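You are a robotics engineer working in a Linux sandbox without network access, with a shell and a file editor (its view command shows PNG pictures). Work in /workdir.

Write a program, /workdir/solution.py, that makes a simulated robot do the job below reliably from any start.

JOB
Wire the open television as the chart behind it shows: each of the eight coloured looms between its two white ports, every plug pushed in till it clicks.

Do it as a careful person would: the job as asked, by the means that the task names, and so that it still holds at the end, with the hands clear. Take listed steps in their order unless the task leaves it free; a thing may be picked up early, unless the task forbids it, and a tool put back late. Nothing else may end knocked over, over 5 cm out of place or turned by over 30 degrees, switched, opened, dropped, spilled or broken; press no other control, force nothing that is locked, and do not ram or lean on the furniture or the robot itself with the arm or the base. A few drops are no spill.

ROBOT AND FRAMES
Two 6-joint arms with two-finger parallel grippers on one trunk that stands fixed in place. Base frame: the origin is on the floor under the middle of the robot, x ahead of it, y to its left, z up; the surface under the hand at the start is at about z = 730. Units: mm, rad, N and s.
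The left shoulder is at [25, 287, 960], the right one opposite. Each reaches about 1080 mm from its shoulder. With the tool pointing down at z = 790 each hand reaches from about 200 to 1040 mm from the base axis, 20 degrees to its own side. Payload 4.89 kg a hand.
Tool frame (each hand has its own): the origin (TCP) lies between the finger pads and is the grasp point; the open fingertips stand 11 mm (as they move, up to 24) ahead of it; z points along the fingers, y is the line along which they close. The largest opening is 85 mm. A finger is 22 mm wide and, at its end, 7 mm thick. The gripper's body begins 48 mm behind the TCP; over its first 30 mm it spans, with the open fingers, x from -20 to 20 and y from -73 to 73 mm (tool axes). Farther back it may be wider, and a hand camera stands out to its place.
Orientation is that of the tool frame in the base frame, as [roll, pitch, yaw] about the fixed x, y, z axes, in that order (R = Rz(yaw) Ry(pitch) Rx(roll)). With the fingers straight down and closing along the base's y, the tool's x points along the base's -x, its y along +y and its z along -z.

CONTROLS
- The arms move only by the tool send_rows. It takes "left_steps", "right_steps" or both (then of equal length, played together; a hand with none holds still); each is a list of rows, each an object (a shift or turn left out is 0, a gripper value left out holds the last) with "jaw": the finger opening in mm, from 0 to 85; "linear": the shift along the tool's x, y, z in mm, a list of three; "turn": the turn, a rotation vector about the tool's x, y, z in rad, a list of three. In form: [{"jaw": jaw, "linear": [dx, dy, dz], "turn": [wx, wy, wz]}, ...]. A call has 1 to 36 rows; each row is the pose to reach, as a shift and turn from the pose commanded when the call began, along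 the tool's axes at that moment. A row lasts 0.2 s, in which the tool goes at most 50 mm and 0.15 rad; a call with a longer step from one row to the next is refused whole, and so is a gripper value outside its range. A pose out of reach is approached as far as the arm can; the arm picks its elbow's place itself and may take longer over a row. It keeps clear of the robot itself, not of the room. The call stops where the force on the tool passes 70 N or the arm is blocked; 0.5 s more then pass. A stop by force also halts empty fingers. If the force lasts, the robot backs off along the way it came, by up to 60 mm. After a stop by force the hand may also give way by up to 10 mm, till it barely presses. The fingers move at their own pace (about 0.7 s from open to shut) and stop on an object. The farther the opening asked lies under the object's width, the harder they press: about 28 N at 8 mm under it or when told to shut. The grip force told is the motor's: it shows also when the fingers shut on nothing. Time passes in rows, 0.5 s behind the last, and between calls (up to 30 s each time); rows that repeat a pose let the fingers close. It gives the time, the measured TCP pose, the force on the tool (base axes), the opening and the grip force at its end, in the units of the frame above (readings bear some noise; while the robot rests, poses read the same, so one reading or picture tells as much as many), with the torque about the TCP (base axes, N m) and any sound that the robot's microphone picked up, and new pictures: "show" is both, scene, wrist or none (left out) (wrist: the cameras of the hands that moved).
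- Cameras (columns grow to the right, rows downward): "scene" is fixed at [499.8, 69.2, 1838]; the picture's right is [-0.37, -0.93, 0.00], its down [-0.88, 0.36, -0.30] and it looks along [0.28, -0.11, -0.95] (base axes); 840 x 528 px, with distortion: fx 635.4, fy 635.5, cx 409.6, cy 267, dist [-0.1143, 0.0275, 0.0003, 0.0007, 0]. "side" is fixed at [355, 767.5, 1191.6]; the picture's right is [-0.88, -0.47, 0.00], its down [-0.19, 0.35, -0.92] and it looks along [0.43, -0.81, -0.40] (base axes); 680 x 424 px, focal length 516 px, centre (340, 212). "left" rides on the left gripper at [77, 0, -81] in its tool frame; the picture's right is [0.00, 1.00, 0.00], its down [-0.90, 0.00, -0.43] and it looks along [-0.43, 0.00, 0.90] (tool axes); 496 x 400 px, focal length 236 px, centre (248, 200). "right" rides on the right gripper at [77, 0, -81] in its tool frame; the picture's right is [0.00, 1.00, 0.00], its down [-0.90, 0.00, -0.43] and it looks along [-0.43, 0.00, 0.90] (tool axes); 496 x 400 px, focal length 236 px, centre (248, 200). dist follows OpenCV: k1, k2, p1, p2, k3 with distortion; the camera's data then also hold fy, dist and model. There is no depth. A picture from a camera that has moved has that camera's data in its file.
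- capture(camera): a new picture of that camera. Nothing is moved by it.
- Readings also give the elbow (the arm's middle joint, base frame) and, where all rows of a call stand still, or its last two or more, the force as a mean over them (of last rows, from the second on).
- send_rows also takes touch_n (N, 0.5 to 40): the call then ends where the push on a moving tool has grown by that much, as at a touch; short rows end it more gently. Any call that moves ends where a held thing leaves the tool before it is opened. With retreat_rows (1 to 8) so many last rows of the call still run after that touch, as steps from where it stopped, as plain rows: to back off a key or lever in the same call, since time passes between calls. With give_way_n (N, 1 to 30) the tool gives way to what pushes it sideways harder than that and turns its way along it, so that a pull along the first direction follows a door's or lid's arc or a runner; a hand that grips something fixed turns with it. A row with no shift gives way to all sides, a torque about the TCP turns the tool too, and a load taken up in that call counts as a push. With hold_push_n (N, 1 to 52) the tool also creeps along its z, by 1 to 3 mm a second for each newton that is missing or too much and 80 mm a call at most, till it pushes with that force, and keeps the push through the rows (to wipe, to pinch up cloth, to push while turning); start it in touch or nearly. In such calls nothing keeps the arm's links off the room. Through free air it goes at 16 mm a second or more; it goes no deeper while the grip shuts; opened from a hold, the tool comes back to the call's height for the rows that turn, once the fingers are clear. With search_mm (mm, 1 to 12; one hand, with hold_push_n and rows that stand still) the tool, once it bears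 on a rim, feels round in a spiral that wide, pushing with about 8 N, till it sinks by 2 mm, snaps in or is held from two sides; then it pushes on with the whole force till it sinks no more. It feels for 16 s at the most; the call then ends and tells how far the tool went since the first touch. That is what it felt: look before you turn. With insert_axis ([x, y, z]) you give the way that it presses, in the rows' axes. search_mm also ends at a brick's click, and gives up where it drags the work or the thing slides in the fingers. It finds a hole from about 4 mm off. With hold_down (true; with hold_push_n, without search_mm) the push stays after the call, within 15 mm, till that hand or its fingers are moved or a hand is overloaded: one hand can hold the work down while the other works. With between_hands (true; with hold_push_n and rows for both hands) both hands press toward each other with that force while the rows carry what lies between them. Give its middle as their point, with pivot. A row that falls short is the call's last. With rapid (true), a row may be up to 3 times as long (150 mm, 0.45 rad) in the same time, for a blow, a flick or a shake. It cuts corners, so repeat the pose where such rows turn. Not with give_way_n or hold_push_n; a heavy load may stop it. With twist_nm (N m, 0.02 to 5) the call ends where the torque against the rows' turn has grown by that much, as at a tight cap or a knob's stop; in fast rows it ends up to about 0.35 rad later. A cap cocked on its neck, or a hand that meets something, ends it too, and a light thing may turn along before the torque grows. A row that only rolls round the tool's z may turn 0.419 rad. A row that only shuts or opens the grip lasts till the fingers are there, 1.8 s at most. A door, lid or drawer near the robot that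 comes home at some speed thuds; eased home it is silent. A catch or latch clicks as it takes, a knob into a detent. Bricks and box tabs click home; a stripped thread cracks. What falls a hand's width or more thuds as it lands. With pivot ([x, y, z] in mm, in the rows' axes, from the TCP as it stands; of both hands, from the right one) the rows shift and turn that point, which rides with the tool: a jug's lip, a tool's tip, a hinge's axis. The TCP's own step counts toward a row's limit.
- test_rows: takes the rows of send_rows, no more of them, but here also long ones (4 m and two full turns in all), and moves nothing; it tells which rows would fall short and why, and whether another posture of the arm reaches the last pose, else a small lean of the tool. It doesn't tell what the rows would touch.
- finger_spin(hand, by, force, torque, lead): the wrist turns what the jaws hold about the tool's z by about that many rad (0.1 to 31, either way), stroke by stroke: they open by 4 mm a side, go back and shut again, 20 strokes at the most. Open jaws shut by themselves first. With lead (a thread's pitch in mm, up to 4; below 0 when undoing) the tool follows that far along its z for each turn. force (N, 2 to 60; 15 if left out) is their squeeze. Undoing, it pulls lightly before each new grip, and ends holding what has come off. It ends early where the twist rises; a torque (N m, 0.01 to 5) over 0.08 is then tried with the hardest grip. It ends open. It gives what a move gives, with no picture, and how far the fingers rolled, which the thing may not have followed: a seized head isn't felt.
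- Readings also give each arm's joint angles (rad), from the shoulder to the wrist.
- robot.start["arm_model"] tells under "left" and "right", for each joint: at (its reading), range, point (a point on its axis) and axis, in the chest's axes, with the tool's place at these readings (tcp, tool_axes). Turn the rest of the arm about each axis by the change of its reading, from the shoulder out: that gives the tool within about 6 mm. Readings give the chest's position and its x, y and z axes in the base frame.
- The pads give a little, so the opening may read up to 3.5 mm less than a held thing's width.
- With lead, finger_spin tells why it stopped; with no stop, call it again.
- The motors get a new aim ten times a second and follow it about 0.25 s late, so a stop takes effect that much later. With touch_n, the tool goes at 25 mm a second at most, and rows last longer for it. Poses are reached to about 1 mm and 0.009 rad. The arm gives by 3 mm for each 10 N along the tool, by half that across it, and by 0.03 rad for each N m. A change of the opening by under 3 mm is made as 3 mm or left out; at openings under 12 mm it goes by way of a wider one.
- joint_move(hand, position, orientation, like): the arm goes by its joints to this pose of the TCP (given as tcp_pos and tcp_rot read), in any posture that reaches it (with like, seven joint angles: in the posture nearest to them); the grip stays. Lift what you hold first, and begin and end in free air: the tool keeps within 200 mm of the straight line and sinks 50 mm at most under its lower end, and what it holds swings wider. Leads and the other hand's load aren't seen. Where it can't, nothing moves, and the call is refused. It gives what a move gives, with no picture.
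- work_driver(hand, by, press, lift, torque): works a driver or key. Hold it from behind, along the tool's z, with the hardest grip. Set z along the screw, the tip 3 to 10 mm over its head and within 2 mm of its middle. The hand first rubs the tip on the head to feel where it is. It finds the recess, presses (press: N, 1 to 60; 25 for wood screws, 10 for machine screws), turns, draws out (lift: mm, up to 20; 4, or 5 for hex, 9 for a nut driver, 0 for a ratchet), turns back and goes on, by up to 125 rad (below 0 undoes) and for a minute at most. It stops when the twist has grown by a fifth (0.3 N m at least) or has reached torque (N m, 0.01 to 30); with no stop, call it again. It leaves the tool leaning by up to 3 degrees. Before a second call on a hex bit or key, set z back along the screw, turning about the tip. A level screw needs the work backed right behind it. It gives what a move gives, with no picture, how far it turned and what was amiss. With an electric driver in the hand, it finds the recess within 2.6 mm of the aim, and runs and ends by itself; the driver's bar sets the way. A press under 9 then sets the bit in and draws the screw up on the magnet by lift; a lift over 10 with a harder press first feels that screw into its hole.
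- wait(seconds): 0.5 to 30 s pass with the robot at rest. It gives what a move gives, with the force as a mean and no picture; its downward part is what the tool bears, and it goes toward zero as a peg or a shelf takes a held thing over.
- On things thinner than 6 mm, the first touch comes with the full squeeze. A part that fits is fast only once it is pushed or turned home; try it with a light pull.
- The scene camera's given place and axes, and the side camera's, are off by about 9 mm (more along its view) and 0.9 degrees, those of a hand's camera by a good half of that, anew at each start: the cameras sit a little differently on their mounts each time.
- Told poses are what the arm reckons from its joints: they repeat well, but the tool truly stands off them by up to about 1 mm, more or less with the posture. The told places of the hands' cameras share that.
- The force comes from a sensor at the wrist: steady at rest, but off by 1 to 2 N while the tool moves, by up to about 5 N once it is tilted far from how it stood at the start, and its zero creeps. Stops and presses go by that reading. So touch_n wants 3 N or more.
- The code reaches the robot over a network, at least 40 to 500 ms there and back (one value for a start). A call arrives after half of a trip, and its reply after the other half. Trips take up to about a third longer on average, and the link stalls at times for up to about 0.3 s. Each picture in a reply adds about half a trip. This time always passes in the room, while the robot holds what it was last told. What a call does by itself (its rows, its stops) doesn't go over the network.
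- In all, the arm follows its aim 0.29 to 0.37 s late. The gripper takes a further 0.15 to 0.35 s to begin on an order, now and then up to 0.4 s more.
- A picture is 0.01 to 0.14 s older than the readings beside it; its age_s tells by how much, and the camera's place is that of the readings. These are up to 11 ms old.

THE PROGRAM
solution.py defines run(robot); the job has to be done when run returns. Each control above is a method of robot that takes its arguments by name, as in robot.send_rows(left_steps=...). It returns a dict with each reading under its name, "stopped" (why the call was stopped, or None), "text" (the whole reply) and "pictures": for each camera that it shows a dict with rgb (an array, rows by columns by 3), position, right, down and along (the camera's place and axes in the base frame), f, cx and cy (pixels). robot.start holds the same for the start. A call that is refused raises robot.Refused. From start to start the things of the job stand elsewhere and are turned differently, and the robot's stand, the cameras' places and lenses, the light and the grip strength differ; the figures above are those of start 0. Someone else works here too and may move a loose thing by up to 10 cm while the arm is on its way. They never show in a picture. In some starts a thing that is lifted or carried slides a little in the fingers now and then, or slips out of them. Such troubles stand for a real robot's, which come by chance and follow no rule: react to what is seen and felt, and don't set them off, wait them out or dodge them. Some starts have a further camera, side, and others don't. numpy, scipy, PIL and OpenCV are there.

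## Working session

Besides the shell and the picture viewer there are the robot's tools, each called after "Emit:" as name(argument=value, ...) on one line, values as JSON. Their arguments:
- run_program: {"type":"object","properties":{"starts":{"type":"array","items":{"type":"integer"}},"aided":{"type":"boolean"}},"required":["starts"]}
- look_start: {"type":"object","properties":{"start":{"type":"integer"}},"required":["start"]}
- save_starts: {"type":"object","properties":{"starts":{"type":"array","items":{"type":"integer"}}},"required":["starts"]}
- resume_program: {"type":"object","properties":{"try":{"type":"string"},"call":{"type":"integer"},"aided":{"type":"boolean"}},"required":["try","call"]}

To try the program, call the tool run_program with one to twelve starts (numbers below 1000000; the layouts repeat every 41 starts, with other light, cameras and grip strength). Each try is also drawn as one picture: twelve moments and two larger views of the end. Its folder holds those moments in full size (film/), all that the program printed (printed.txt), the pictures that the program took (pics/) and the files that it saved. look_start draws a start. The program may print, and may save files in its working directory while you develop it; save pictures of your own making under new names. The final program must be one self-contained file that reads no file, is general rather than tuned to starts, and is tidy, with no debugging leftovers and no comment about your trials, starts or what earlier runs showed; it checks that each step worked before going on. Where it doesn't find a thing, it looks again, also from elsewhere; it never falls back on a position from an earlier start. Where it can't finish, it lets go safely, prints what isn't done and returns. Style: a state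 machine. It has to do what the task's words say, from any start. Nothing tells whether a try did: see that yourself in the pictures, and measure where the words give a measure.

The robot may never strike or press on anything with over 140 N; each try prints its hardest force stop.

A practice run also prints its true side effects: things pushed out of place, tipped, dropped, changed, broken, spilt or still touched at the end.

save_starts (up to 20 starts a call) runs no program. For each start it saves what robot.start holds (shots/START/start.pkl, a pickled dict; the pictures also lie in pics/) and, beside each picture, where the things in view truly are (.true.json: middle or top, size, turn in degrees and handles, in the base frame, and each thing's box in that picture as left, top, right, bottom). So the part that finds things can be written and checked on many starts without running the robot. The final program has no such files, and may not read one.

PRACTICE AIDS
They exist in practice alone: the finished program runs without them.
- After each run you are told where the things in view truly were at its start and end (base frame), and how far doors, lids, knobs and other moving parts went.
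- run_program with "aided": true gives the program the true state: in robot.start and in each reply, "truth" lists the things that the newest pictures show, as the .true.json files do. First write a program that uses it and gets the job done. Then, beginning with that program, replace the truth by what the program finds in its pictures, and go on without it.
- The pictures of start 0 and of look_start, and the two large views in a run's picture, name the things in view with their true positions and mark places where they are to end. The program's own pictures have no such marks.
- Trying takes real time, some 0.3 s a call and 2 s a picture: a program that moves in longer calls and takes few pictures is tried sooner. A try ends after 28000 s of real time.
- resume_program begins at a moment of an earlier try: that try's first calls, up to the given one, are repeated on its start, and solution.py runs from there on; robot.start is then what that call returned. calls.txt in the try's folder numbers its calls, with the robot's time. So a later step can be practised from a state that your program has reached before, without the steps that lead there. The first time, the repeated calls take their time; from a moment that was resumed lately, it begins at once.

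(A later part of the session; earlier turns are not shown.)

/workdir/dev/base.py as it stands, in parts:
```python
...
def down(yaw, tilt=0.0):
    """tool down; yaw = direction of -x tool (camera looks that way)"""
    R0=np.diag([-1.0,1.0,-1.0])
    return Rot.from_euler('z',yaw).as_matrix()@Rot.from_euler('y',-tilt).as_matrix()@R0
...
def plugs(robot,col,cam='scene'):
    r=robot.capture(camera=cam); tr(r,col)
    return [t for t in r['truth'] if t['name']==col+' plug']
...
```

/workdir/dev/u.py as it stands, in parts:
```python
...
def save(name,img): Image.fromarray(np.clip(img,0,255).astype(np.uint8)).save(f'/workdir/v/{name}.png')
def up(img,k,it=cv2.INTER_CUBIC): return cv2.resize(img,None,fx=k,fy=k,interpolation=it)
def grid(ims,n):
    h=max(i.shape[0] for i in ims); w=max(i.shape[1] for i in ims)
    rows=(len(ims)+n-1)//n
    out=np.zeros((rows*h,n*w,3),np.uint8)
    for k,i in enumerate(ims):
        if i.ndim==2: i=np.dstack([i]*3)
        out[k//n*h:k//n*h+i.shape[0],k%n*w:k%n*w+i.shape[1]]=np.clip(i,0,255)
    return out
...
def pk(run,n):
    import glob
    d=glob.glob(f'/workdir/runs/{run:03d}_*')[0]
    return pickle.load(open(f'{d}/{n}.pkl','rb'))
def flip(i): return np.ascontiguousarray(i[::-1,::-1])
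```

View /workdir/v/t.png

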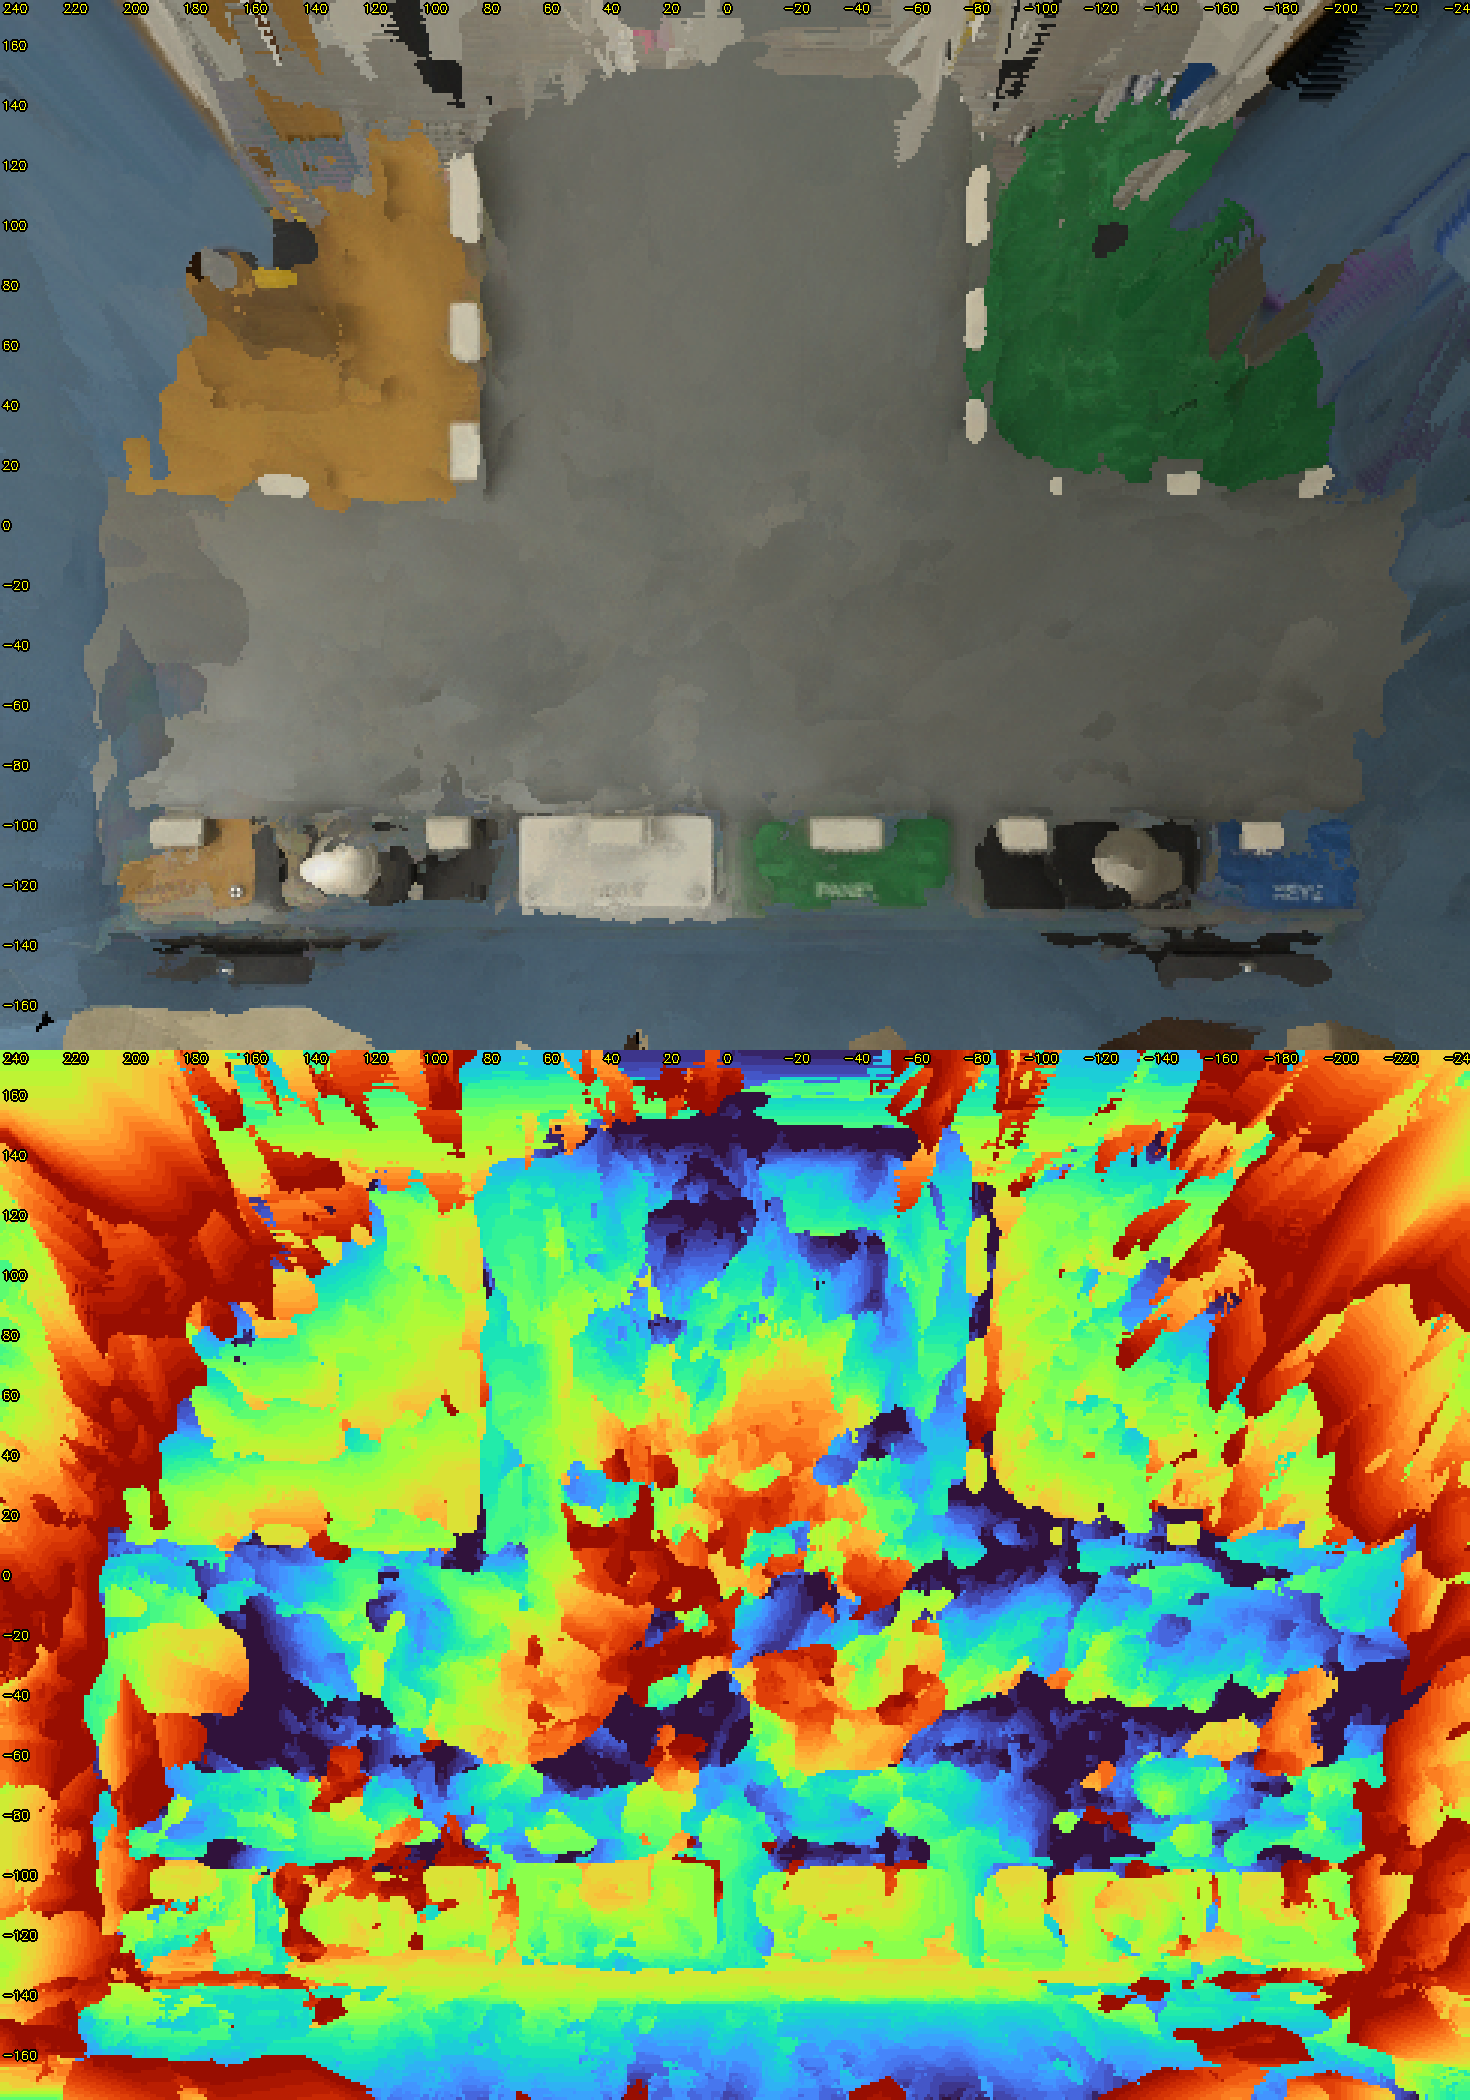

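```bash
mkdir -p /workdir/dev/parts; cd /workdir/dev/parts
cat > p0.py <<'E'
"""Wire the open television: eight coloured looms, sixteen plugs.

The hand cameras are calibrated against the television itself.  From then on
a state machine surveys the looms, plans one plug at a time, picks it up,
carries it to its port and pushes it in till it clicks.

Lengths are in mm, angles in rad, forces in N.  A frame is a 4 x 4 matrix.
Unless a name says otherwise, places are given in the television's frame: its
origin is on the floor under the set's middle, x points at the chart, y left.
"""
import itertools
from collections import Counter
from dataclasses import dataclass, field
from enum import Enum, auto

import cv2
import numpy as np
from numpy.linalg import inv, norm
from scipy import ndimage, sparse
from scipy.optimize import least_squares
from scipy.sparse.csgraph import dijkstra
from scipy.spatial.transform import Rotation

# ---------------------------------------------------------------- geometry

UP = np.array([0.0, 0.0, 1.0])
FINGERS_DOWN = np.diag([-1.0, 1.0, -1.0])


def frame(position=(0, 0, 0), yaw=0.0, pitch=0.0, roll=0.0):
    result = np.eye(4)
    result[:3, :3] = Rotation.from_euler("ZYX", [yaw, pitch, roll]).as_matrix()
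    result[:3, 3] = position
    return result


def nudge(step):
    """The frame for a shift and a rotation vector, six numbers in all."""
    result = frame(step[:3])
    result[:3, :3] = Rotation.from_rotvec(step[3:]).as_matrix()
    return result


def difference(start, end):
    """The nudge, along the axes of one frame, that leads to another."""
    step = inv(start) @ end
    return np.r_[step[:3, 3], Rotation.from_matrix(step[:3, :3]).as_rotvec()]


def apply(transform, points):
    return np.asarray(points) @ transform[:3, :3].T + transform[:3, 3]


def shifted(transform, shift):
    result = transform.copy()
    result[:3, 3] += shift
    return result


def heading(angle):
    return np.array([np.cos(angle), np.sin(angle), 0.0])


def yaw_of(transform):
    return np.arctan2(transform[1, 0], transform[0, 0])


def wrap(angle):
    return (angle + np.pi) % (2 * np.pi) - np.pi


def tool_frame(position, yaw=0.0, lean=0.0, roll=0.0):
    """Fingers down.  The camera looks toward yaw; a lean points them there."""
    result = frame(position, yaw, -lean, roll)
    result[:3, :3] = result[:3, :3] @ FINGERS_DOWN
    return result


def box_corners(xs, ys, zs):
    return np.array(list(itertools.product(xs, ys, zs)), float)


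E
cat > p1.py <<'E'
# ------------------------------------------------------- the things at hand

BENCH, PAN, BOARD, PORT_AXIS, PORT_TOP = 730.0, 760.0, 768.0, 773.6, 779.0
PORT_DEPTH = 10.3

# A plug's frame: origin in its middle, x toward its nose, z across its faces.
PLUG_REAR, PLUG_SHOULDER, PLUG_NOSE = -12.5, 5.5, 12.5
PLUG_HALF, NOSE_HALF = 5.0, 3.2

LEFTWARD, RIGHTWARD, AWAY, TOWARD = np.pi / 2, -np.pi / 2, 0.0, np.pi


@dataclass(frozen=True)
class Port:
    """The middle of a port's mouth and the way in which its plug goes in."""
    name: str
    x: float
    y: float
    inward: float

    def seat(self, short_by=0.0):
        """The frame of a plug that is home, or that far short of it."""
        back = (PLUG_SHOULDER + short_by) * heading(self.inward)
        return frame(np.array([self.x, self.y, PORT_AXIS]) - back, self.inward)


@dataclass(frozen=True)
class Loom:
    """Chroma is log(red / green) and log(green / blue); the span lies
    between the middles of the plugs."""
    name: str
    chroma: tuple
    width: float
    pins: int
    span: float
    ports: tuple


# The wiring that the chart shows, in the order in which it is best done.
LOOMS = (
    Loom("green", (-1.20, 0.81), 12.5, 3, 265,
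         (Port("SPK L", -97, 96, TOWARD), Port("MAIN", 9, -104.3, AWAY))),
    Loom("purple", (0.69, -1.04), 12.5, 3, 170,
         (Port("KEYS", -97, -176.1, TOWARD), Port("MAIN", 9, -194.1, AWAY))),
    Loom("brown", (0.47, 0.41), 17, 4, 168,
         (Port("SWITCH", -97, 187.1, TOWARD), Port("POWER", 9, 150, AWAY))),
    Loom("yellow", (0.18, 1.50), 12.5, 3, 170,
         (Port("SPK R", -97, -96.3, TOWARD), Port("MAIN", 9, -149.1, AWAY))),
    Loom("red", (1.56, 0.00), 22, 5, 188,
         (Port("POWER", 107, 85, LEFTWARD), Port("MAIN", 107, -75, RIGHTWARD))),
    Loom("orange", (0.67, 1.06), 17, 4, 188,
         (Port("POWER", 65, 85, LEFTWARD), Port("MAIN", 69, -75, RIGHTWARD))),
    Loom("pink", (0.57, -0.33), 17, 4, 188,
         (Port("LIGHT", -97, 40.2, TOWARD), Port("POWER", 25, 85, LEFTWARD))),
    Loom("blue", (-0.76, -0.93), 22, 5, 188,
         (Port("PANEL", -97, -37.2, TOWARD), Port("MAIN", 31, -75, RIGHTWARD))),
)

# Rectangles as x from, x to, y from, y to.
CASE = (-139, 139, -226, 226)
BOARDS = {
    "POWER": (9, 127, 85, 212), "MAIN": (9, 127, -212, -75),
    "SWITCH": (-127, -97, 162, 212), "SPK L": (-127, -97, 81, 153),
    "LIGHT": (-127, -97, 7.8, 72), "PANEL": (-127, -97, -70, -4.2),
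    "SPK R": (-127, -97, -153, -81), "KEYS": (-127, -97, -211.8, -162.2),
}
# Brackets and the parts that stand on the boards, with their heights.
FITTINGS = (
    ((-158, 158, 138, 202), 756), ((-158, 158, -202, -138), 756),
    ((32, 124, 110, 208), 800), ((62, 104, -182, -140), 786),
    ((76, 127, -212, -185), 782), ((-127, -97, 108, 153), 784),
    ((-127, -97, -153, -108), 784),
)
CHART_FOOT, CHART_SLOPE, CHART_HALF, CHART_TOP = 155.0, 0.27, 240.0, 1040.0
BACK_WALL, RIGHT_WALL = 262.0, -580.0
WORK_AREA = (-215, 260, -570, 570)


def within(rectangle, x, y, margin=0.0):
    x0, x1, y0, y1 = rectangle
    return ((x > x0 - margin) & (x < x1 + margin)
            & (y > y0 - margin) & (y < y1 + margin))


E
cat > p2.py <<'E'
# ------------------------------------------------------------------- hands

JAW_OPEN = 85.0
WRIST_TURN_LIMIT = 2.98


def fingertip(jaw):
    """How far the fingertips stand ahead of the TCP."""
    return float(np.interp(jaw, [22, 30, 40, 50, 60, 85],
                           [24, 23.5, 22.4, 20.8, 18.7, 11]))


def finger_pieces(jaw):
    """Both fingers as convex sets of corners in the tool's frame."""
    inner, tip = jaw / 2, fingertip(jaw)
    sections = ((tip, 11, inner, inner + 7),
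                (tip - 19, 11, inner, inner + 10),
                (tip - 38, 14, inner, inner + 21),
                (tip - 50, 20, inner * 0.9, inner + 32),
                (-62, 20, 0, max(inner + 32, 66)))
    for side in (-1, 1):
        rings = [box_corners((-half, half), (side * near, side * far), (z,))
                 for z, half, near, far in sections]
        for lower, upper in zip(rings, rings[1:]):
            yield np.vstack([lower, upper])


@dataclass
class View:
    """A picture from a hand's camera."""
    hand: "Hand"
    rgb: np.ndarray
    lens: tuple
    tool_in_base: np.ndarray
    jaw: float
    correction: np.ndarray = field(default_factory=lambda: np.eye(4))

    def __post_init__(self):
        self.clear = self.unhidden()

    @property
    def tool(self):
        return self.hand.base_to_tv @ self.tool_in_base @ self.correction

    @property
    def camera(self):
        return self.tool @ self.hand.mount

    def pixels(self, points_in_camera):
        """Column and row, with the first pixel's middle at 0, 0."""
        f, cx, cy = self.lens
        depth = np.maximum(points_in_camera[..., 2:], 1.0)
        return f * points_in_camera[..., :2] / depth + (cx - 0.5, cy - 0.5)

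    def project(self, points):
        return self.pixels(apply(inv(self.camera), points))

    def unhidden(self):
        """The mask of what the fingers leave free."""
        mask = np.full(self.rgb.shape[:2], 255, np.uint8)
        for piece in finger_pieces(self.jaw):
            outline = self.pixels(apply(inv(self.hand.mount), piece))
            cv2.fillConvexPoly(mask, cv2.convexHull(np.int32(outline * 8)),
                               0, shift=3)
        return mask

    def sample(self, image, pixels):
        """Interpolate an image at an array of pixels; zero outside it."""
        return cv2.remap(image, np.float32(pixels), None, cv2.INTER_LINEAR)


class Hand:
    """One arm with its gripper and camera."""

    def __init__(self, robot, side):
        self.robot, self.side = robot, side
        self.sign = 1 if side == "left" else -1
        self.base_to_tv = np.eye(4)
        self.gain = np.ones(3, np.float32)
        self.note(robot.start)
        self.rest_force = self.force
        picture = robot.start["pictures"][side]
        camera = frame(picture["position"])
        axes = [picture[name] for name in ("right", "down", "along")]
        camera[:3, :3] = Rotation.from_matrix(np.transpose(axes)).as_matrix()
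        self.mount = self.told_mount = inv(self.tool_in_base) @ camera
        self.measure_links(robot.start)

    def measure_links(self, start):
        model = start["arm_model"][self.side]
        points, across = np.array(model["point"]), np.array(model["axis"][1])
        flat = points - np.outer(points @ across, across)
        self.shoulder = points[0] + start["chest position"]
        self.arm_length = norm(flat[3] - flat[1]) + norm(flat[4] - flat[3])
        self.wrist_offset = abs((points[6] - points[0]) @ across)
        to_tcp = np.array(model["tcp"]) - points[5]
        self.wrist_length = abs(to_tcp @ model["axis"][5])
        self.hand_length = abs(to_tcp @ model["axis"][6])

    def note(self, reply):
        roll, pitch, yaw = reply[self.side + "_tcp_rot"]
        self.tool_in_base = frame(reply[self.side + "_tcp_pos"], yaw, pitch, roll)
        self.jaw = reply[self.side + "_gripper_width"]
        self.force = self.base_to_tv[:3, :3] @ reply[self.side + "_contact_force"]
        self.stopped = reply["stopped"]
        self.heard = str(reply.get("heard", ""))

    @property
    def tool(self):
        return self.base_to_tv @ self.tool_in_base

    @property
    def load(self):
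        return self.force - self.rest_force

    def posture(self, tool):
        """For a tool frame: the reach to spare, the bearing of the arm's
        plane, the turn of the last joint and the middles of the wrist's
        three housings."""
        shoulder = apply(self.base_to_tv, self.shoulder)
        wrist = tool[:3, 3] - self.hand_length * tool[:3, 2] - shoulder
        sine = min(1.0, self.wrist_offset / np.hypot(wrist[0], wrist[1]))
        bearing = np.arctan2(wrist[1], wrist[0]) + self.sign * np.arcsin(sine)
        across = heading(bearing + np.pi / 2)
        link = np.cross(tool[:3, 2], across)
        link /= norm(link)
        inner = wrist - self.wrist_length * link
        forearm_end = inner + self.sign * self.wrist_offset * across
        turn = np.arctan2(link @ -tool[:3, 1], link @ -tool[:3, 0])
        return (self.arm_length - norm(forearm_end), bearing, turn,
                shoulder + [wrist, inner, forearm_end])

    def reaches(self, tool, spare=4.0):
        slack, _, turn, _ = self.posture(tool)
        return slack >= spare and abs(turn) < WRIST_TURN_LIMIT

    def within_reach(self, tool):
        """The tool frame, drawn toward the shoulder as far as need be."""
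        for _ in range(3):
            slack, bearing, _, _ = self.posture(tool)
            if slack < 2:
                tool = shifted(tool, (slack - 2) * heading(bearing))
        return tool

    def coordinates(self, tool):
        """Position, yaw, lean and roll; the yaw counts the wrist's turns."""
        _, bearing, turn, _ = self.posture(tool)
        upright = Rotation.from_matrix(tool[:3, :3] @ FINGERS_DOWN)
        yaw, pitch, roll = upright.as_euler("ZYX")
        yaw = bearing + turn + wrap(yaw - bearing - turn)
        return np.r_[tool[:3, 3], yaw, -pitch, roll]

    def path(self, waypoints, step):
        """The tool frames of the rows that lead through the waypoints."""
        stations = [self.coordinates(tool) for tool in [self.tool, *waypoints]]
        for start, end in zip(stations, stations[1:]):
            change = end - start
            count = max(norm(change[:3]) / step, norm(change[3:]) / 0.135, 1)
            for share in np.linspace(0, 1, int(np.ceil(count)) + 1)[1:]:
                now = start + share * change
                yield self.within_reach(tool_frame(now[:3], *now[3:]))

    def move(self, *waypoints, step=42.0, jaw=None, hold=0, **options):
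        """Go through the waypoints; False if the robot stopped on the way."""
        pending = list(self.path(waypoints, step))
        pending += [pending[-1]] * hold
        while pending:
            rows = []
            while pending and len(rows) < 36:
                change = difference(self.tool, pending[0])
                if rows and norm(change[3:]) > 2.9:
                    break
                pending.pop(0)
                rows.append({"linear": change[:3].tolist(),
                             "turn": change[3:].tolist()})
            if jaw is not None:
                rows[0]["jaw"] = float(jaw)
            if not self.send(rows, **options):
                return False
        return True

    def send(self, rows, **options):
        self.note(self.robot.send_rows(**{self.side + "_steps": rows}, **options))
        return not self.stopped

    def set_jaw(self, jaw):
        self.send([{"jaw": float(jaw)}] * 4)

    def look(self):
        picture = self.robot.capture(camera=self.side)["pictures"][self.side]
        return View(self, np.float32(picture["rgb"]),
                    (picture["f"], picture["cx"], picture["cy"]),
                    self.tool_in_base, self.jaw)


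E
cat > p3.py <<'E'
# ---------------------------------------------------- fitting edge models

RISING, FALLING, ANY, OUTLINE = range(4)


class Edges:
    """Points along the edges of a model.  Each has its edge's direction, the
    direction across it, and the kind of change that is expected that way."""

    def __init__(self):
        self.parts = []

    def add(self, start, end, across, kind, facing=UP, spacing=2.0):
        """The edge shows to a camera on the side that it is facing."""
        start, end = np.asarray(start, float), np.asarray(end, float)
        length = norm(end - start)
        for share in np.linspace(0, 1, max(2, int(length / spacing) + 1)):
            self.parts.append((start + share * (end - start),
                               (end - start) / length, across, facing, kind))

    def close(self):
        columns = [np.array(column) for column in zip(*self.parts)]
        self.points, self.along, self.across, self.facing, self.kind = columns
        return self


@dataclass
class Matches:
    """Model points, and the lines in a picture on which they should lie."""
    view: View
    points: np.ndarray
    normals: np.ndarray
    targets: np.ndarray
    sought: int

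    def misses(self, model_to_camera):
        pixels = self.view.pixels(apply(model_to_camera, self.points))
        return np.sum((pixels - self.targets) * self.normals, axis=1)

    def share_met(self, model_to_camera, tolerance=0.8):
        met = np.abs(self.misses(model_to_camera)) < tolerance
        return met.sum() / max(self.sought, 1)


def match_edges(view, edges, visible, model_to_camera, reach, likeness=None):
    """Seek each visible edge point up to reach pixels across its edge."""
    def pixels(points):
        return view.pixels(apply(model_to_camera, points))

    spots = pixels(edges.points)
    along = pixels(edges.points + 0.1 * edges.along) - spots
    along /= norm(along, axis=1, keepdims=True) + 1e-9
    normals = along[:, ::-1] * (1, -1)
    across = pixels(edges.points + 0.1 * edges.across) - spots
    normals *= np.sign(np.sum(normals * across, axis=1, keepdims=True))
    probes = spots[:, None] + normals[:, None] * [[-2], [0], [2]]
    keep = visible & (view.sample(view.clear, probes) > 250).all(axis=1)
    points, kind = edges.points[keep], edges.kind[keep, None]
    spots, along, normals = spots[keep], along[keep], normals[keep]
    if not keep.any():
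        return Matches(view, points, normals, spots, 0)

    offsets = np.arange(-reach - 1, reach + 1.01, 0.25)
    lines = spots[:, None] + offsets[:, None] * normals[:, None]
    profile = np.mean([view.sample(view.rgb, lines + side * along[:, None])
                       for side in (-1, 0, 1)], axis=0)
    change, offsets = profile[:, 4:] - profile[:, :-4], offsets[2:-2]
    brighter = change @ (0.3, 0.5, 0.2)
    strength = np.select([kind == RISING, kind == FALLING],
                         [brighter, -brighter], norm(change, axis=2) / 1.5)
    merit = strength * np.exp(-0.5 * (offsets / reach) ** 2)
    if likeness is not None:
        lines, step = lines[:, 2:-2], 1.5 * normals[:, None]
        inside, outside = (view.sample(likeness, lines + side * step)
                           for side in (1, -1))
        merit *= np.where(kind == OUTLINE, np.maximum(inside - outside, 0), 1)
    peak = np.zeros(strength.shape, bool)
    peak[:, 1:-1] = ((strength[:, 1:-1] >= strength[:, :-2])
                     & (strength[:, 1:-1] > strength[:, 2:]))
    merit = np.where(peak, merit, 0)
    best = merit.argmax(axis=1)[:, None]
    height = np.take_along_axis(strength, best, axis=1)
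    weight = (np.maximum(strength - 0.6 * height, 0)
              * (np.abs(offsets - offsets[best]) < 1.3))
    offset = (weight * offsets).sum(axis=1) / (weight.sum(axis=1) + 1e-9)
    found = merit.max(axis=1) > 5
    targets = spots + offset[:, None] * normals
    return Matches(view, points[found], normals[found], targets[found],
                   len(points))


def solve_step(misses, slack, scale):
    """The nudge that best meets the edges; slack is its expected size."""
    step, slack = np.zeros(len(slack)), np.asarray(slack, float)
    for _ in range(4):
        now = misses(step)
        slopes = np.transpose([(misses(step + 1e-3 * change) - now) / 1e-3
                               for change in np.diag(slack)])
        weight = 1 / (scale ** 2 + now ** 2) / (1 + (now / 3 / scale) ** 2)
        normal = slopes.T @ (slopes * weight[:, None]) + np.eye(len(slack))
        pull = slopes.T @ (weight * now) + step / slack
        step = step - slack * np.linalg.solve(normal, pull)
    return step


# ------------------------------------------------ finding the television

def television_edges():
    edges = Edges()
    for name, (x0, x1, y0, y1) in BOARDS.items():
        if name.startswith("SPK"):
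            continue
        for start, end, inward in (((x0, y0 + 4), (x0, y1 - 4), AWAY),
                                   ((x1, y0 + 4), (x1, y1 - 4), TOWARD),
                                   ((x0 + 4, y0), (x1 - 4, y0), LEFTWARD),
                                   ((x0 + 4, y1), (x1 - 4, y1), RIGHTWARD)):
            if start[0] < 100:
                edges.add((*start, BOARD), (*end, BOARD), heading(inward), ANY,
                          heading(inward) + 0.02 * UP, spacing=6)
    for loom in LOOMS:
        for port in loom.ports:
            add_port_edges(edges, port, loom.width)
    return edges.close()


def add_port_edges(edges, port, width):
    place = frame((port.x, port.y, BOARD), port.inward)
    inward, left = place[:3, 0], place[:3, 1]
    mouth, half, top = width / 2 - 0.75, width / 2 + 1.27, PORT_TOP - BOARD

    def add(start, end, across, kind, facing):
        edges.add(apply(place, start), apply(place, end), across, kind, facing)

    open_side = -inward - 0.4 * UP
    add((0, 1 - mouth, 1.85), (0, mouth - 1, 1.85), UP, FALLING, open_side)
    add((0, 1 - mouth, 9.7), (0, mouth - 1, 9.7), -UP, FALLING, open_side)
    add((0.94, 2 - half, top), (0.94, half - 2, top), inward, RISING,
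        inward - 0.3 * UP)
    for side in (-1, 1):
        add((0, side * mouth, 3.3), (0, side * mouth, 8.2), -side * left,
            FALLING, open_side)
    if port.name == "LIGHT":
        return
    back = PORT_DEPTH - 0.94
    add((back, 2 - half, top), (back, half - 2, top), -inward, RISING,
        -inward - 0.6 * UP)
    for side in (-1, 1):
        y = side * (half - 0.94)
        add((2, y, top), (PORT_DEPTH - 2, y, top), -side * left, RISING,
            -side * left - 0.6 * UP)


TELEVISION = television_edges()


def chroma(rgb):
    logs = np.log(rgb + 4.0)
    return logs[..., :2] - logs[..., 1:]


def find_boards(view, area, yaws):
    """The place of the orange and green boards within an area, as a frame,
    and the share of their faces that was seen there."""
    cell = 2.5
    xs, ys = np.arange(*area[:2], cell), np.arange(*area[2:], cell)
    x, y = np.meshgrid(xs, ys, indexing="ij")
    spots = view.project(np.dstack([x, y, np.full_like(x, BOARD)]))
    red, green = np.moveaxis(chroma(view.sample(view.rgb, spots)), -1, 0)
    free = view.sample(view.clear, spots) > 250
    seen = {("POWER", "SWITCH"): free & (red > 0.15) & (green > 0.35),
            ("MAIN", "PANEL"): free & (red < -0.3) & (green > 0.15)}
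    rows, columns = 64, 96
    x, y = np.mgrid[-rows:rows + 1, -columns:columns + 1] * cell
    best = (-np.inf, None)
    for yaw in yaws:
        u = x * np.cos(yaw) + y * np.sin(yaw)
        v = y * np.cos(yaw) - x * np.sin(yaw)
        score = faces = 0
        for names, image in seen.items():
            face = np.any([within(BOARDS[name], u, v) for name in names], 0)
            pattern = np.where(face, 1.0, -within(CASE, u, v).astype(float))
            score += cv2.matchTemplate(np.float32(image), np.float32(pattern),
                                       cv2.TM_CCORR)
            faces += face.sum()
        i, j = np.unravel_index(score.argmax(), score.shape)
        if score[i, j] / faces > best[0]:
            best = (score[i, j] / faces,
                    frame((xs[i + rows], ys[j + columns], 0), yaw))
    return best[::-1]


def match_television(view, reach, farthest=380.0):
    camera = view.camera
    sight = camera[:3, 3] - TELEVISION.points
    visible = ((np.sum(sight * TELEVISION.facing, axis=1) > 0)
               & (norm(sight, axis=1) < farthest))
    return match_edges(view, TELEVISION, visible, inv(camera), reach)


def register(view, slack, reaches, farthest=380.0):
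    """Correct a view's pose so that the television's edges fit it."""
    for reach in reaches:
        matches = match_television(view, reach, farthest)
        view.correction = np.eye(4)
        tool, mount = view.tool, view.hand.mount
        view.correction = nudge(solve_step(
            lambda step: matches.misses(inv(tool @ nudge(step) @ mount)),
            slack, scale=reach / 3))
    return matches


def calibrate(hands, sightings):
    """Solve for the cameras' mounts and the television's place at once."""
    start = hands[0].base_to_tv
    mounts = [hand.mount for hand in hands]

    def adopt(step):
        for index, hand in enumerate(hands):
            hand.base_to_tv = frame(step[:3], step[3]) @ start
            hand.mount = mounts[index] @ nudge(step[4 + 6 * index:][:6])

    def misses(step):
        adopt(step)
        return np.concatenate([seen.misses(inv(seen.view.camera))
                               for seen in sightings])

    for seen in sightings:
        seen.view.correction = np.eye(4)
    for scale in (20, 2, 0.7):
        slack = [10, 10, 0.01, 0.03] + ([6] * 3 + [0.02] * 3) * len(hands)
        adopt(solve_step(misses, slack, scale))
        start, mounts = hands[0].base_to_tv, [hand.mount for hand in hands]
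    return np.median(np.abs(misses(np.zeros(len(slack)))))


def balance_white(hand, views):
    """Scale the camera's channels so that the steel pan is a middle grey."""
    x, y = np.mgrid[-80:-10:5.0, -190:190:5.0]
    points = np.dstack([x, y, np.full_like(x, PAN)])
    samples = [view.sample(view.rgb, view.project(points))
               [view.sample(view.clear, view.project(points)) > 250]
               for view in views]
    hand.gain = np.float32(110 / np.median(np.vstack(samples), axis=0))


E
cd ..; cat > lib.py <<'E'
import glob,sys,time
from u import *
src=''.join(open(f).read() for f in sorted(glob.glob('/workdir/dev/parts/p*.py')))
open('/tmp/_sol.py','w').write(src)
exec(compile(src,'/tmp/_sol.py','exec'))
np.set_printoptions(suppress=True,precision=3,linewidth=170)
class Fake:
    def __init__(s,n): s.start=load(n)
def oldview(hand,run,n):
    c=pk(run,n); r=c['rot']
    return View(hand,np.float32(c['rgb']),(c['f'],c['cx'],c['cy']),frame(c['tcp'],r[2],r[1],r[0]),c['jaw'])
def canvas(view,k=2,gamma=0.8): return np.ascontiguousarray(np.uint8(up(np.float32(np.clip(view.rgb/255,0,1)**gamma*255),k).clip(0,255)))
def line(im,a,b,k,col): cv2.line(im,tuple(np.int32(((np.array(a)+.5)*k-.5)*8)),tuple(np.int32(((np.array(b)+.5)*k-.5)*8)),col,1,cv2.LINE_AA,3)
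def wire(im,view,C,k,col=(255,255,0)):
    P=view.project(C)
    if (apply(inv(view.camera),C)[:,2]<10).any(): return
    for i in range(8):
        for b in (1,2,4):
            if not i&b: line(im,P[i],P[i|b],k,col)
def dots(im,P,k,col,r=1):
    for p in P: cv2.circle(im,tuple(np.int32(((p+.5)*k-.5)*8)),r*8,col,-1,cv2.LINE_AA,3)
def outline(im,mask,k,col):
    cs,_=cv2.findContours(up(np.uint8(mask>0),k,cv2.INTER_NEAREST),cv2.RETR_LIST,cv2.CHAIN_APPROX_NONE); cv2.drawContours(im,cs,-1,col,1)
E
cat > t4.py <<'E'
from lib import *
rb=Fake(0); H=[Hand(rb,'left'),Hand(rb,'right')]
for h in H: print(h.shoulder,h.arm_length,h.wrist_offset,h.wrist_length,h.hand_length,h.posture(h.tool)[:3],rb.start[h.side+'_joint angles'])
v=oldview(H[0],3,'a0'); t=time.time()
T,s=find_boards(v,(450,1150,-700,500),np.radians(np.arange(-20,21,2))); print(T,s,time.time()-t)
for h in H: h.base_to_tv=inv(T)
S=[]
for h in H:
    for k in [0,3,6,9,13,16]:
        v=oldview(h,4,h.side[0]+str(k)); t=time.time()
        T,s=find_boards(v,(-190,190,-270,270),[-.02,0,.02])
        v.correction=inv(v.tool)@inv(T)@v.tool
        m=register(v,[8]*3+[.025]*3,(6,4,3,2,1.5)); S.append(m)
        print(h.side,k,round(s,2),T[:2,3],m.sought,round(m.share_met(inv(v.camera)),2),difference(np.eye(4),v.correction),round(time.time()-t,2))
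t=time.time(); print(calibrate(H,S),time.time()-t); print(inv(H[0].base_to_tv))
for h in H: print(difference(h.told_mount,h.mount))
pickle.dump((H[0].base_to_tv,[h.mount for h in H]),open('cal0.pkl','wb'))
ims=[]
for r,n in [(3,'a0'),(3,'a2'),(3,'a5'),(5,'g0'),(5,'g6'),(4,'r3')]:
    v=oldview(H[n[0]=='r'],r,n); im=canvas(v); outline(im,v.clear,2,(255,0,255))
    for (x0,x1,y0,y1),z in FITTINGS+((CASE,PAN),): wire(im,v,box_corners((x0,x1),(y0,y1),(BOARD if z>770 else BENCH,z)),2)
    C=box_corners((0,5),(-CHART_HALF,CHART_HALF),(730,900)); C[:,0]+=CHART_FOOT+CHART_SLOPE*(C[:,2]-730); wire(im,v,C,2,(255,0,0))
    m=match_television(v,1.5); dots(im,v.project(m.points),2,(0,255,255))
    ims.append(flip(im))
save('t',grid(ims,2))
E
python3 t4.py
```

```text
[ 59.9 419.8 960.1] 816.9529763024391 133.94201999999999 99.97655999999996 242.13569999999999 (np.float64(249.25271637108688), np.float64(-0.2575089116353739), np.float64(0.2579163013584653)) [0.258, 0.099, 0.0, 1.607, 1.707, 1.571, 0.258]
[  59.9 -420.2  960.1] 817.0113580428326 134.10903 100.06563999999995 241.98461000000003 (np.float64(323.80167355500765), np.float64(-0.04725520557235968), np.float64(0.041662516006431095)) [-0.047, 0.077, 0.0, 1.848, 1.923, 1.569, -0.044]
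[[  1.   0.   0. 785.]
 [  0.   1.   0. -65.]
 [  0.   0.   1.   0.]
 [  0.   0.   0.   1.]] 0.6933823529411764 0.08635258674621582
left 0 0.59 [0. 0.] 245 0.96 [ 0.375  0.433  2.678  0.004 -0.005  0.006] 0.03
left 3 0.31 [0.  2.5] 82 0.95 [ 0.269  0.557  2.875  0.006 -0.006  0.005] 0.02
left 6 0.35 [ 0. -5.] 158 0.78 [ 0.178 -0.051  3.411  0.002 -0.009  0.004] 0.03
left 9 0.04 [-5.  -2.5] 147 1.0 [ 2.093  0.505  2.922  0.003 -0.008  0.004] 0.03
left 13 0.27 [-5.  0.] 101 0.76 [ 1.472  1.614  3.14   0.004 -0.006  0.006] 0.03
left 16 0.17 [-2.5  0. ] 174 0.83 [ 1.363 -0.432  2.517  0.004 -0.013  0.006] 0.03
right 0 0.54 [-10.  -12.5] 241 0.85 [-3.744  7.715 -5.23  -0.006 -0.018 -0.01 ] 0.03
right 3 0.2 [-12.5 -20. ] 133 0.61 [-4.602  6.634 -6.105 -0.013 -0.004 -0.023] 0.03
right 6 0.24 [-12.5  -7.5] 85 0.34 [-9.359  4.039  0.082 -0.007 -0.018 -0.008] 0.02
right 9 0.03 [10.   2.5] 144 0.9 [-3.49   6.29  -5.154 -0.003 -0.009 -0.009] 0.03
right 13 0.12 [ 2.5 -7.5] 115 0.66 [-4.429  5.365  1.369  0.036 -0.014 -0.011] 0.03
right 16 0.14 [-10.  10.] 180 0.78 [-2.013  7.219 -5.201 -0.012 -0.013 -0.009] 0.03
0.2494252748709117 0.0787649154663086
[[  1.     -0.001   0.    784.077]
 [  0.001   1.      0.    -65.403]
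 [  0.      0.      1.     -0.   ]
 [  0.      0.      0.      1.   ]]
[ 1.059 -2.872  2.039 -0.005 -0.007  0.003]
[ 5.55   4.047 -2.808 -0.013  0.011 -0.008]
```

View /workdir/v/t.png

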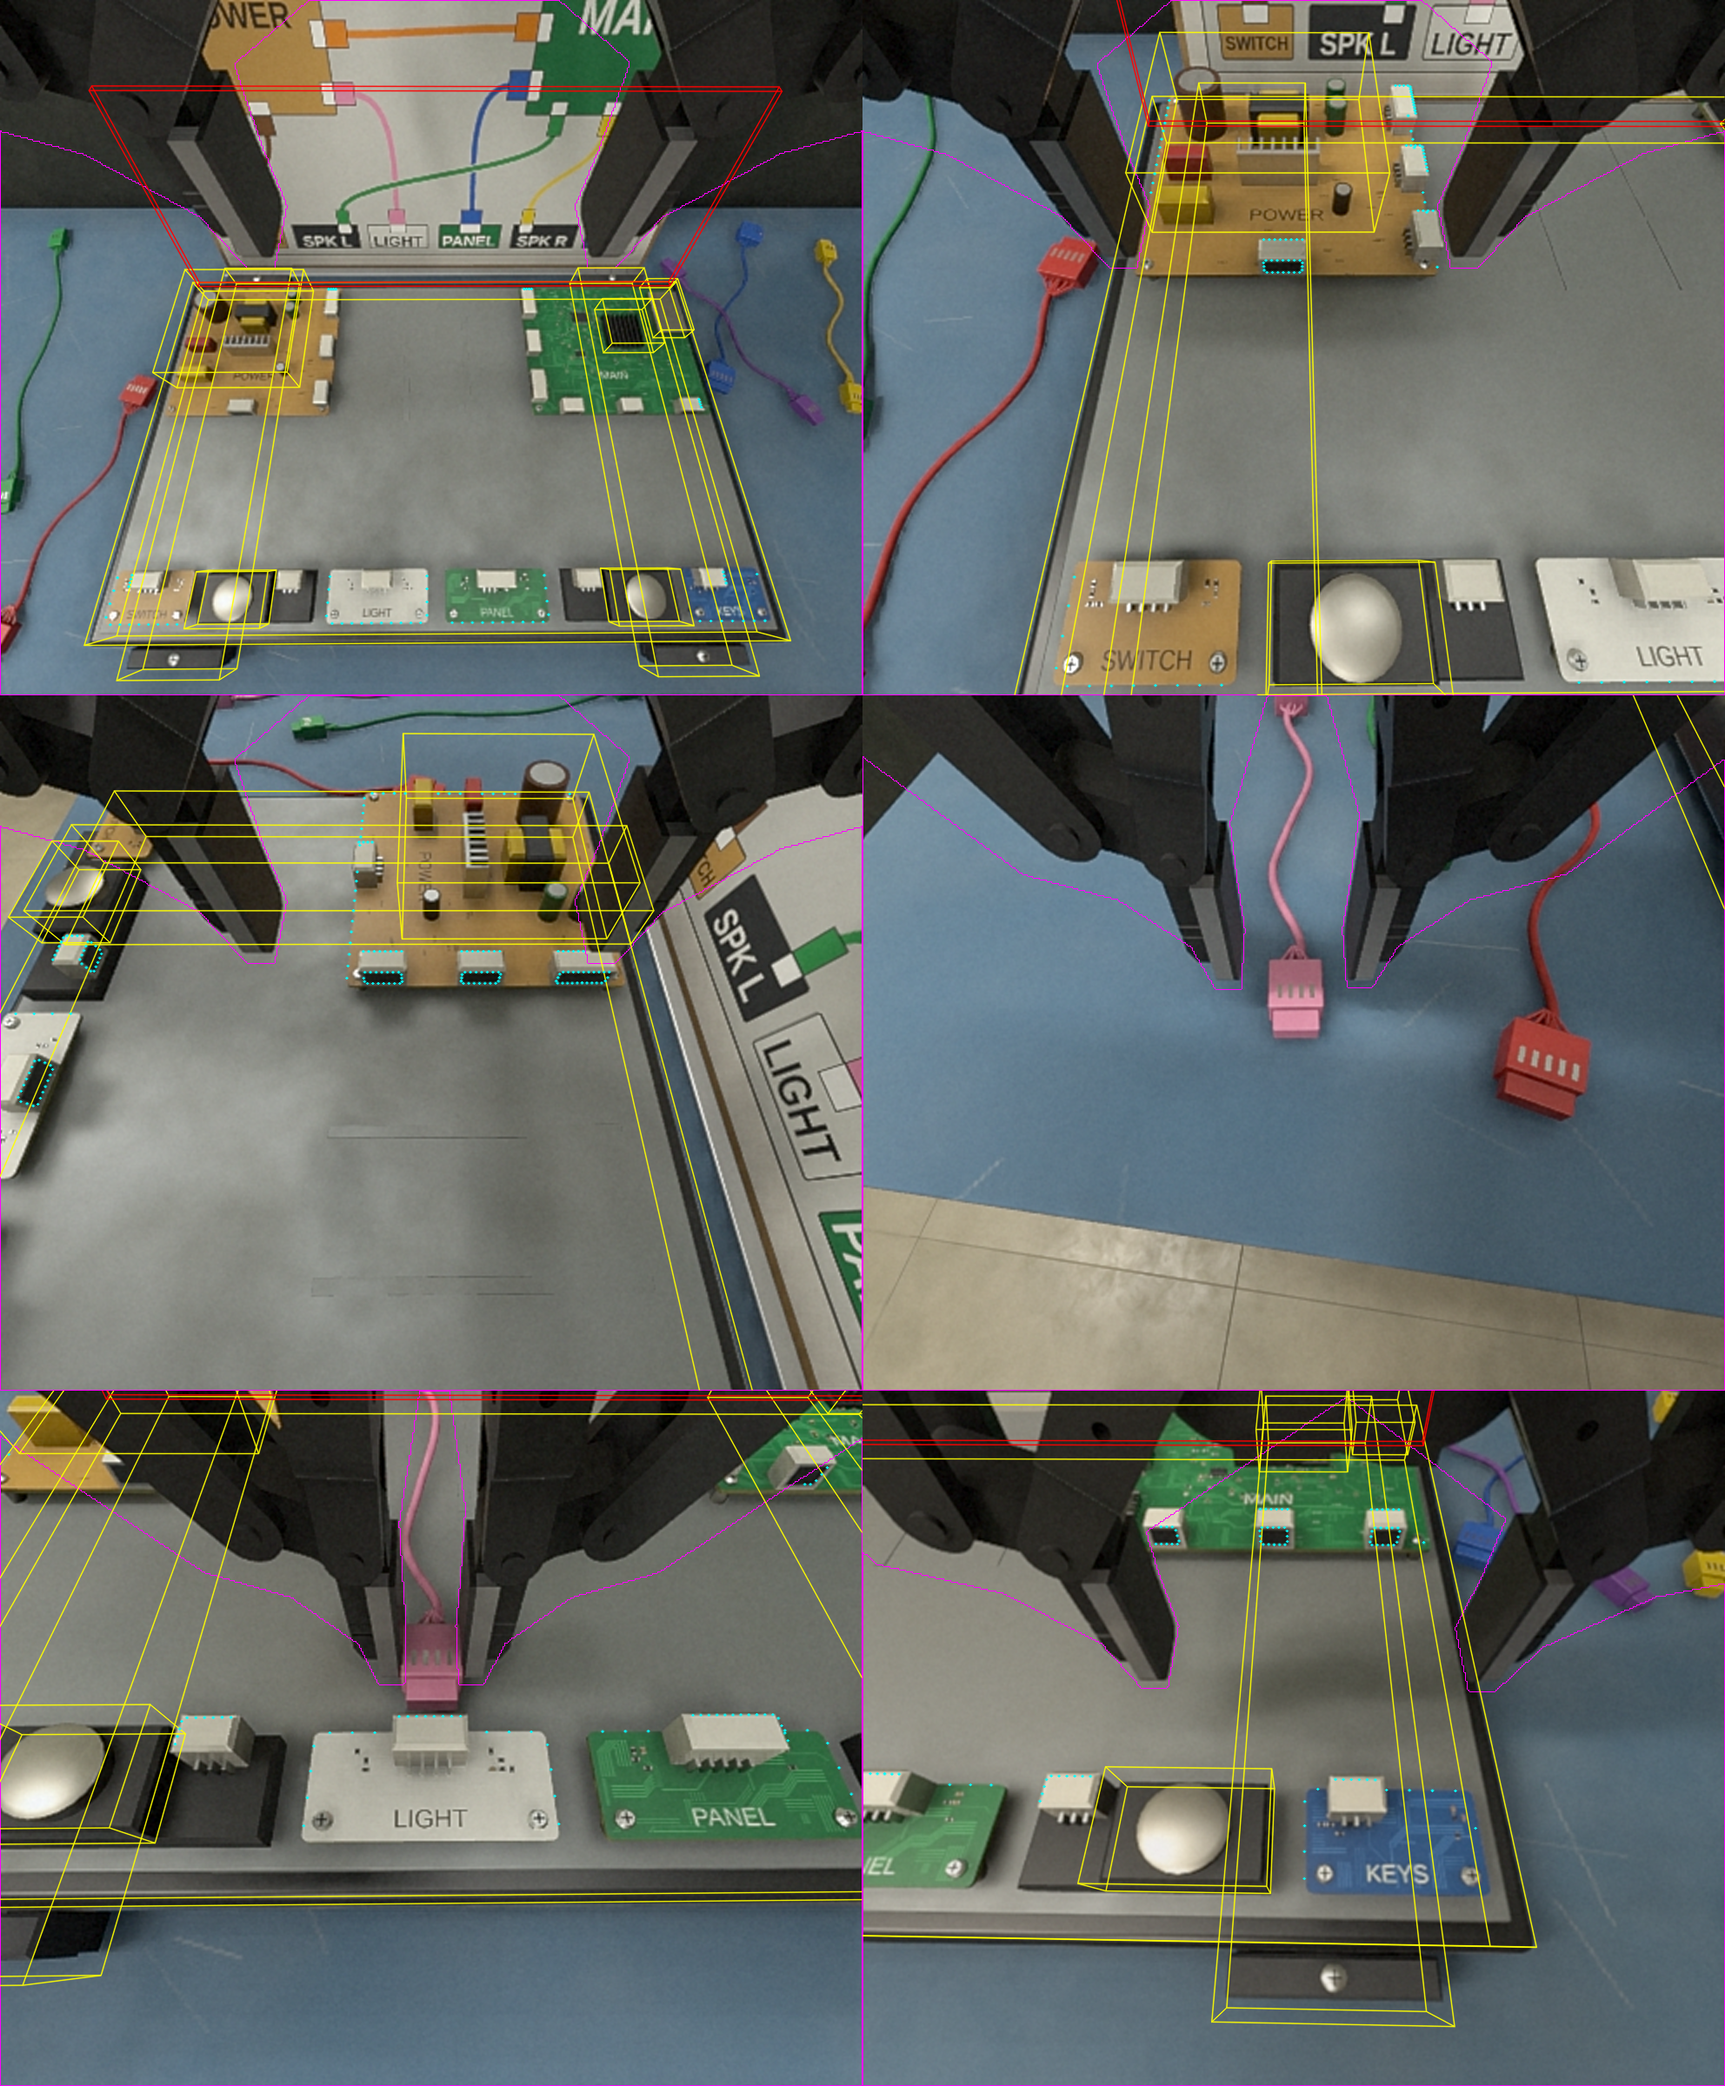

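```bash
cd /workdir/dev; python3 - <<'E'
import re
s=open('parts/p2.py').read()
s=s.replace('''                (tip - 19, 11, inner, inner + 10),
                (tip - 38, 14, inner, inner + 21),
                (tip - 50, 20, inner * 0.9, inner + 32),
                (-62, 20, 0, max(inner + 32, 66)))''','''                (tip - 19, 11, inner, inner + 8.5),
                (tip - 37, 12, inner, inner + 14),
                (tip - 46, 16, inner, inner + 29),
                (-62, 20, inner * 0.6, max(inner + 29, 62)))''')
open('parts/p2.py','w').write(s)
s=open('parts/p3.py').read()
s=s.replace('''def calibrate(hands, sightings):''','''def register_widely(view):
    """Register a view whose pose may be a centimetre off."""
    trials = []
    for shift in itertools.product((0, -7, 7), (0, -7, 7), (0,)):
        view.correction = frame(shift)
        matches = register(view, [8] * 3 + [0.025] * 3, (6, 4, 3, 2, 1.5))
        trials.append((matches.share_met(inv(view.camera)), view.correction,
                       matches))
    share, view.correction, matches = max(trials, key=lambda trial: trial[0])
    return matches, share


def calibrate(hands, sightings):''')
open('parts/p3.py','w').write(s)
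E
cat > e7.py <<'E'
import pickle
N=[0]
def keep(v,tag):
    N[0]+=1
    pickle.dump(dict(side=v.hand.side,rgb=np.uint8(v.rgb),lens=v.lens,tool=v.tool_in_base,jaw=v.jaw),open('v%03d_%s.pkl'%(N[0],tag),'wb'))
def park(h):
    h.move(h.base_to_tv@tool_frame((400,h.sign*340,1060)),jaw=85)
def run(robot):
    np.set_printoptions(suppress=True,precision=3,linewidth=170)
    H=[Hand(robot,'left'),Hand(robot,'right')]
    park(H[1]); H[0].move(tool_frame((660,20,1030)),jaw=85,hold=1)
    v=H[0].look(); keep(v,'first')
    T,s=find_boards(v,(400,1200,-750,550),np.radians(np.arange(-20,21,2))); print(T[:2,3],yaw_of(T),s)
    for h in H: h.base_to_tv=inv(T)
    S=[]
    for h in H:
        views=[]
        for x,y,z,yaw,lean in [(-20,90,960,-15,10),(-60,120,890,-80,0),(-30,150,860,-140,0),(-50,110,870,60,0),(-10,130,860,0,20)]:
            h.move(tool_frame((x,y*h.sign,z),np.radians(yaw)*h.sign,np.radians(lean)),hold=1)
            v=h.look(); keep(v,'cal'); views.append(v)
            m,s=register_widely(v); c=difference(np.eye(4),v.correction); S.append(m)
            print(h.side,m.sought,round(s,2),c,round(calibrate(H,S),2))
        balance_white(h,views)
        for y,z in [(353,950),(290,880),(420,880)]:
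            h.move(tool_frame((20,y*h.sign,z),-np.pi/2*h.sign),hold=1); keep(h.look(),'survey')
        h.move(tool_frame((-30,h.sign*340,900),0),hold=1)
        h.move(tool_frame((-60,h.sign*340,815),0),hold=1); keep(h.look(),'close')
        h.move(tool_frame((70,h.sign*330,815),0,.2),hold=1); keep(h.look(),'close')
        h.move(tool_frame((0,h.sign*300,960),h.sign*.7,.3),hold=1); keep(h.look(),'room')
        park(h)
    print(inv(H[0].base_to_tv)[:2,3],yaw_of(inv(H[0].base_to_tv)),[(difference(h.told_mount,h.mount),h.gain) for h in H])
    for m in S: 
        register(m.view,[1]*3+[.004]*3,(2,1.5,1.5)); print(difference(np.eye(4),m.view.correction),end=' ')
    pickle.dump((H[0].base_to_tv,[(h.mount,h.gain) for h in H]),open('cal.pkl','wb'))
E
cat parts/p[0-3].py e7.py > ../solution.py; python3 -c "exec(open('/workdir/solution.py').read())"
```

```text
(no output)
```

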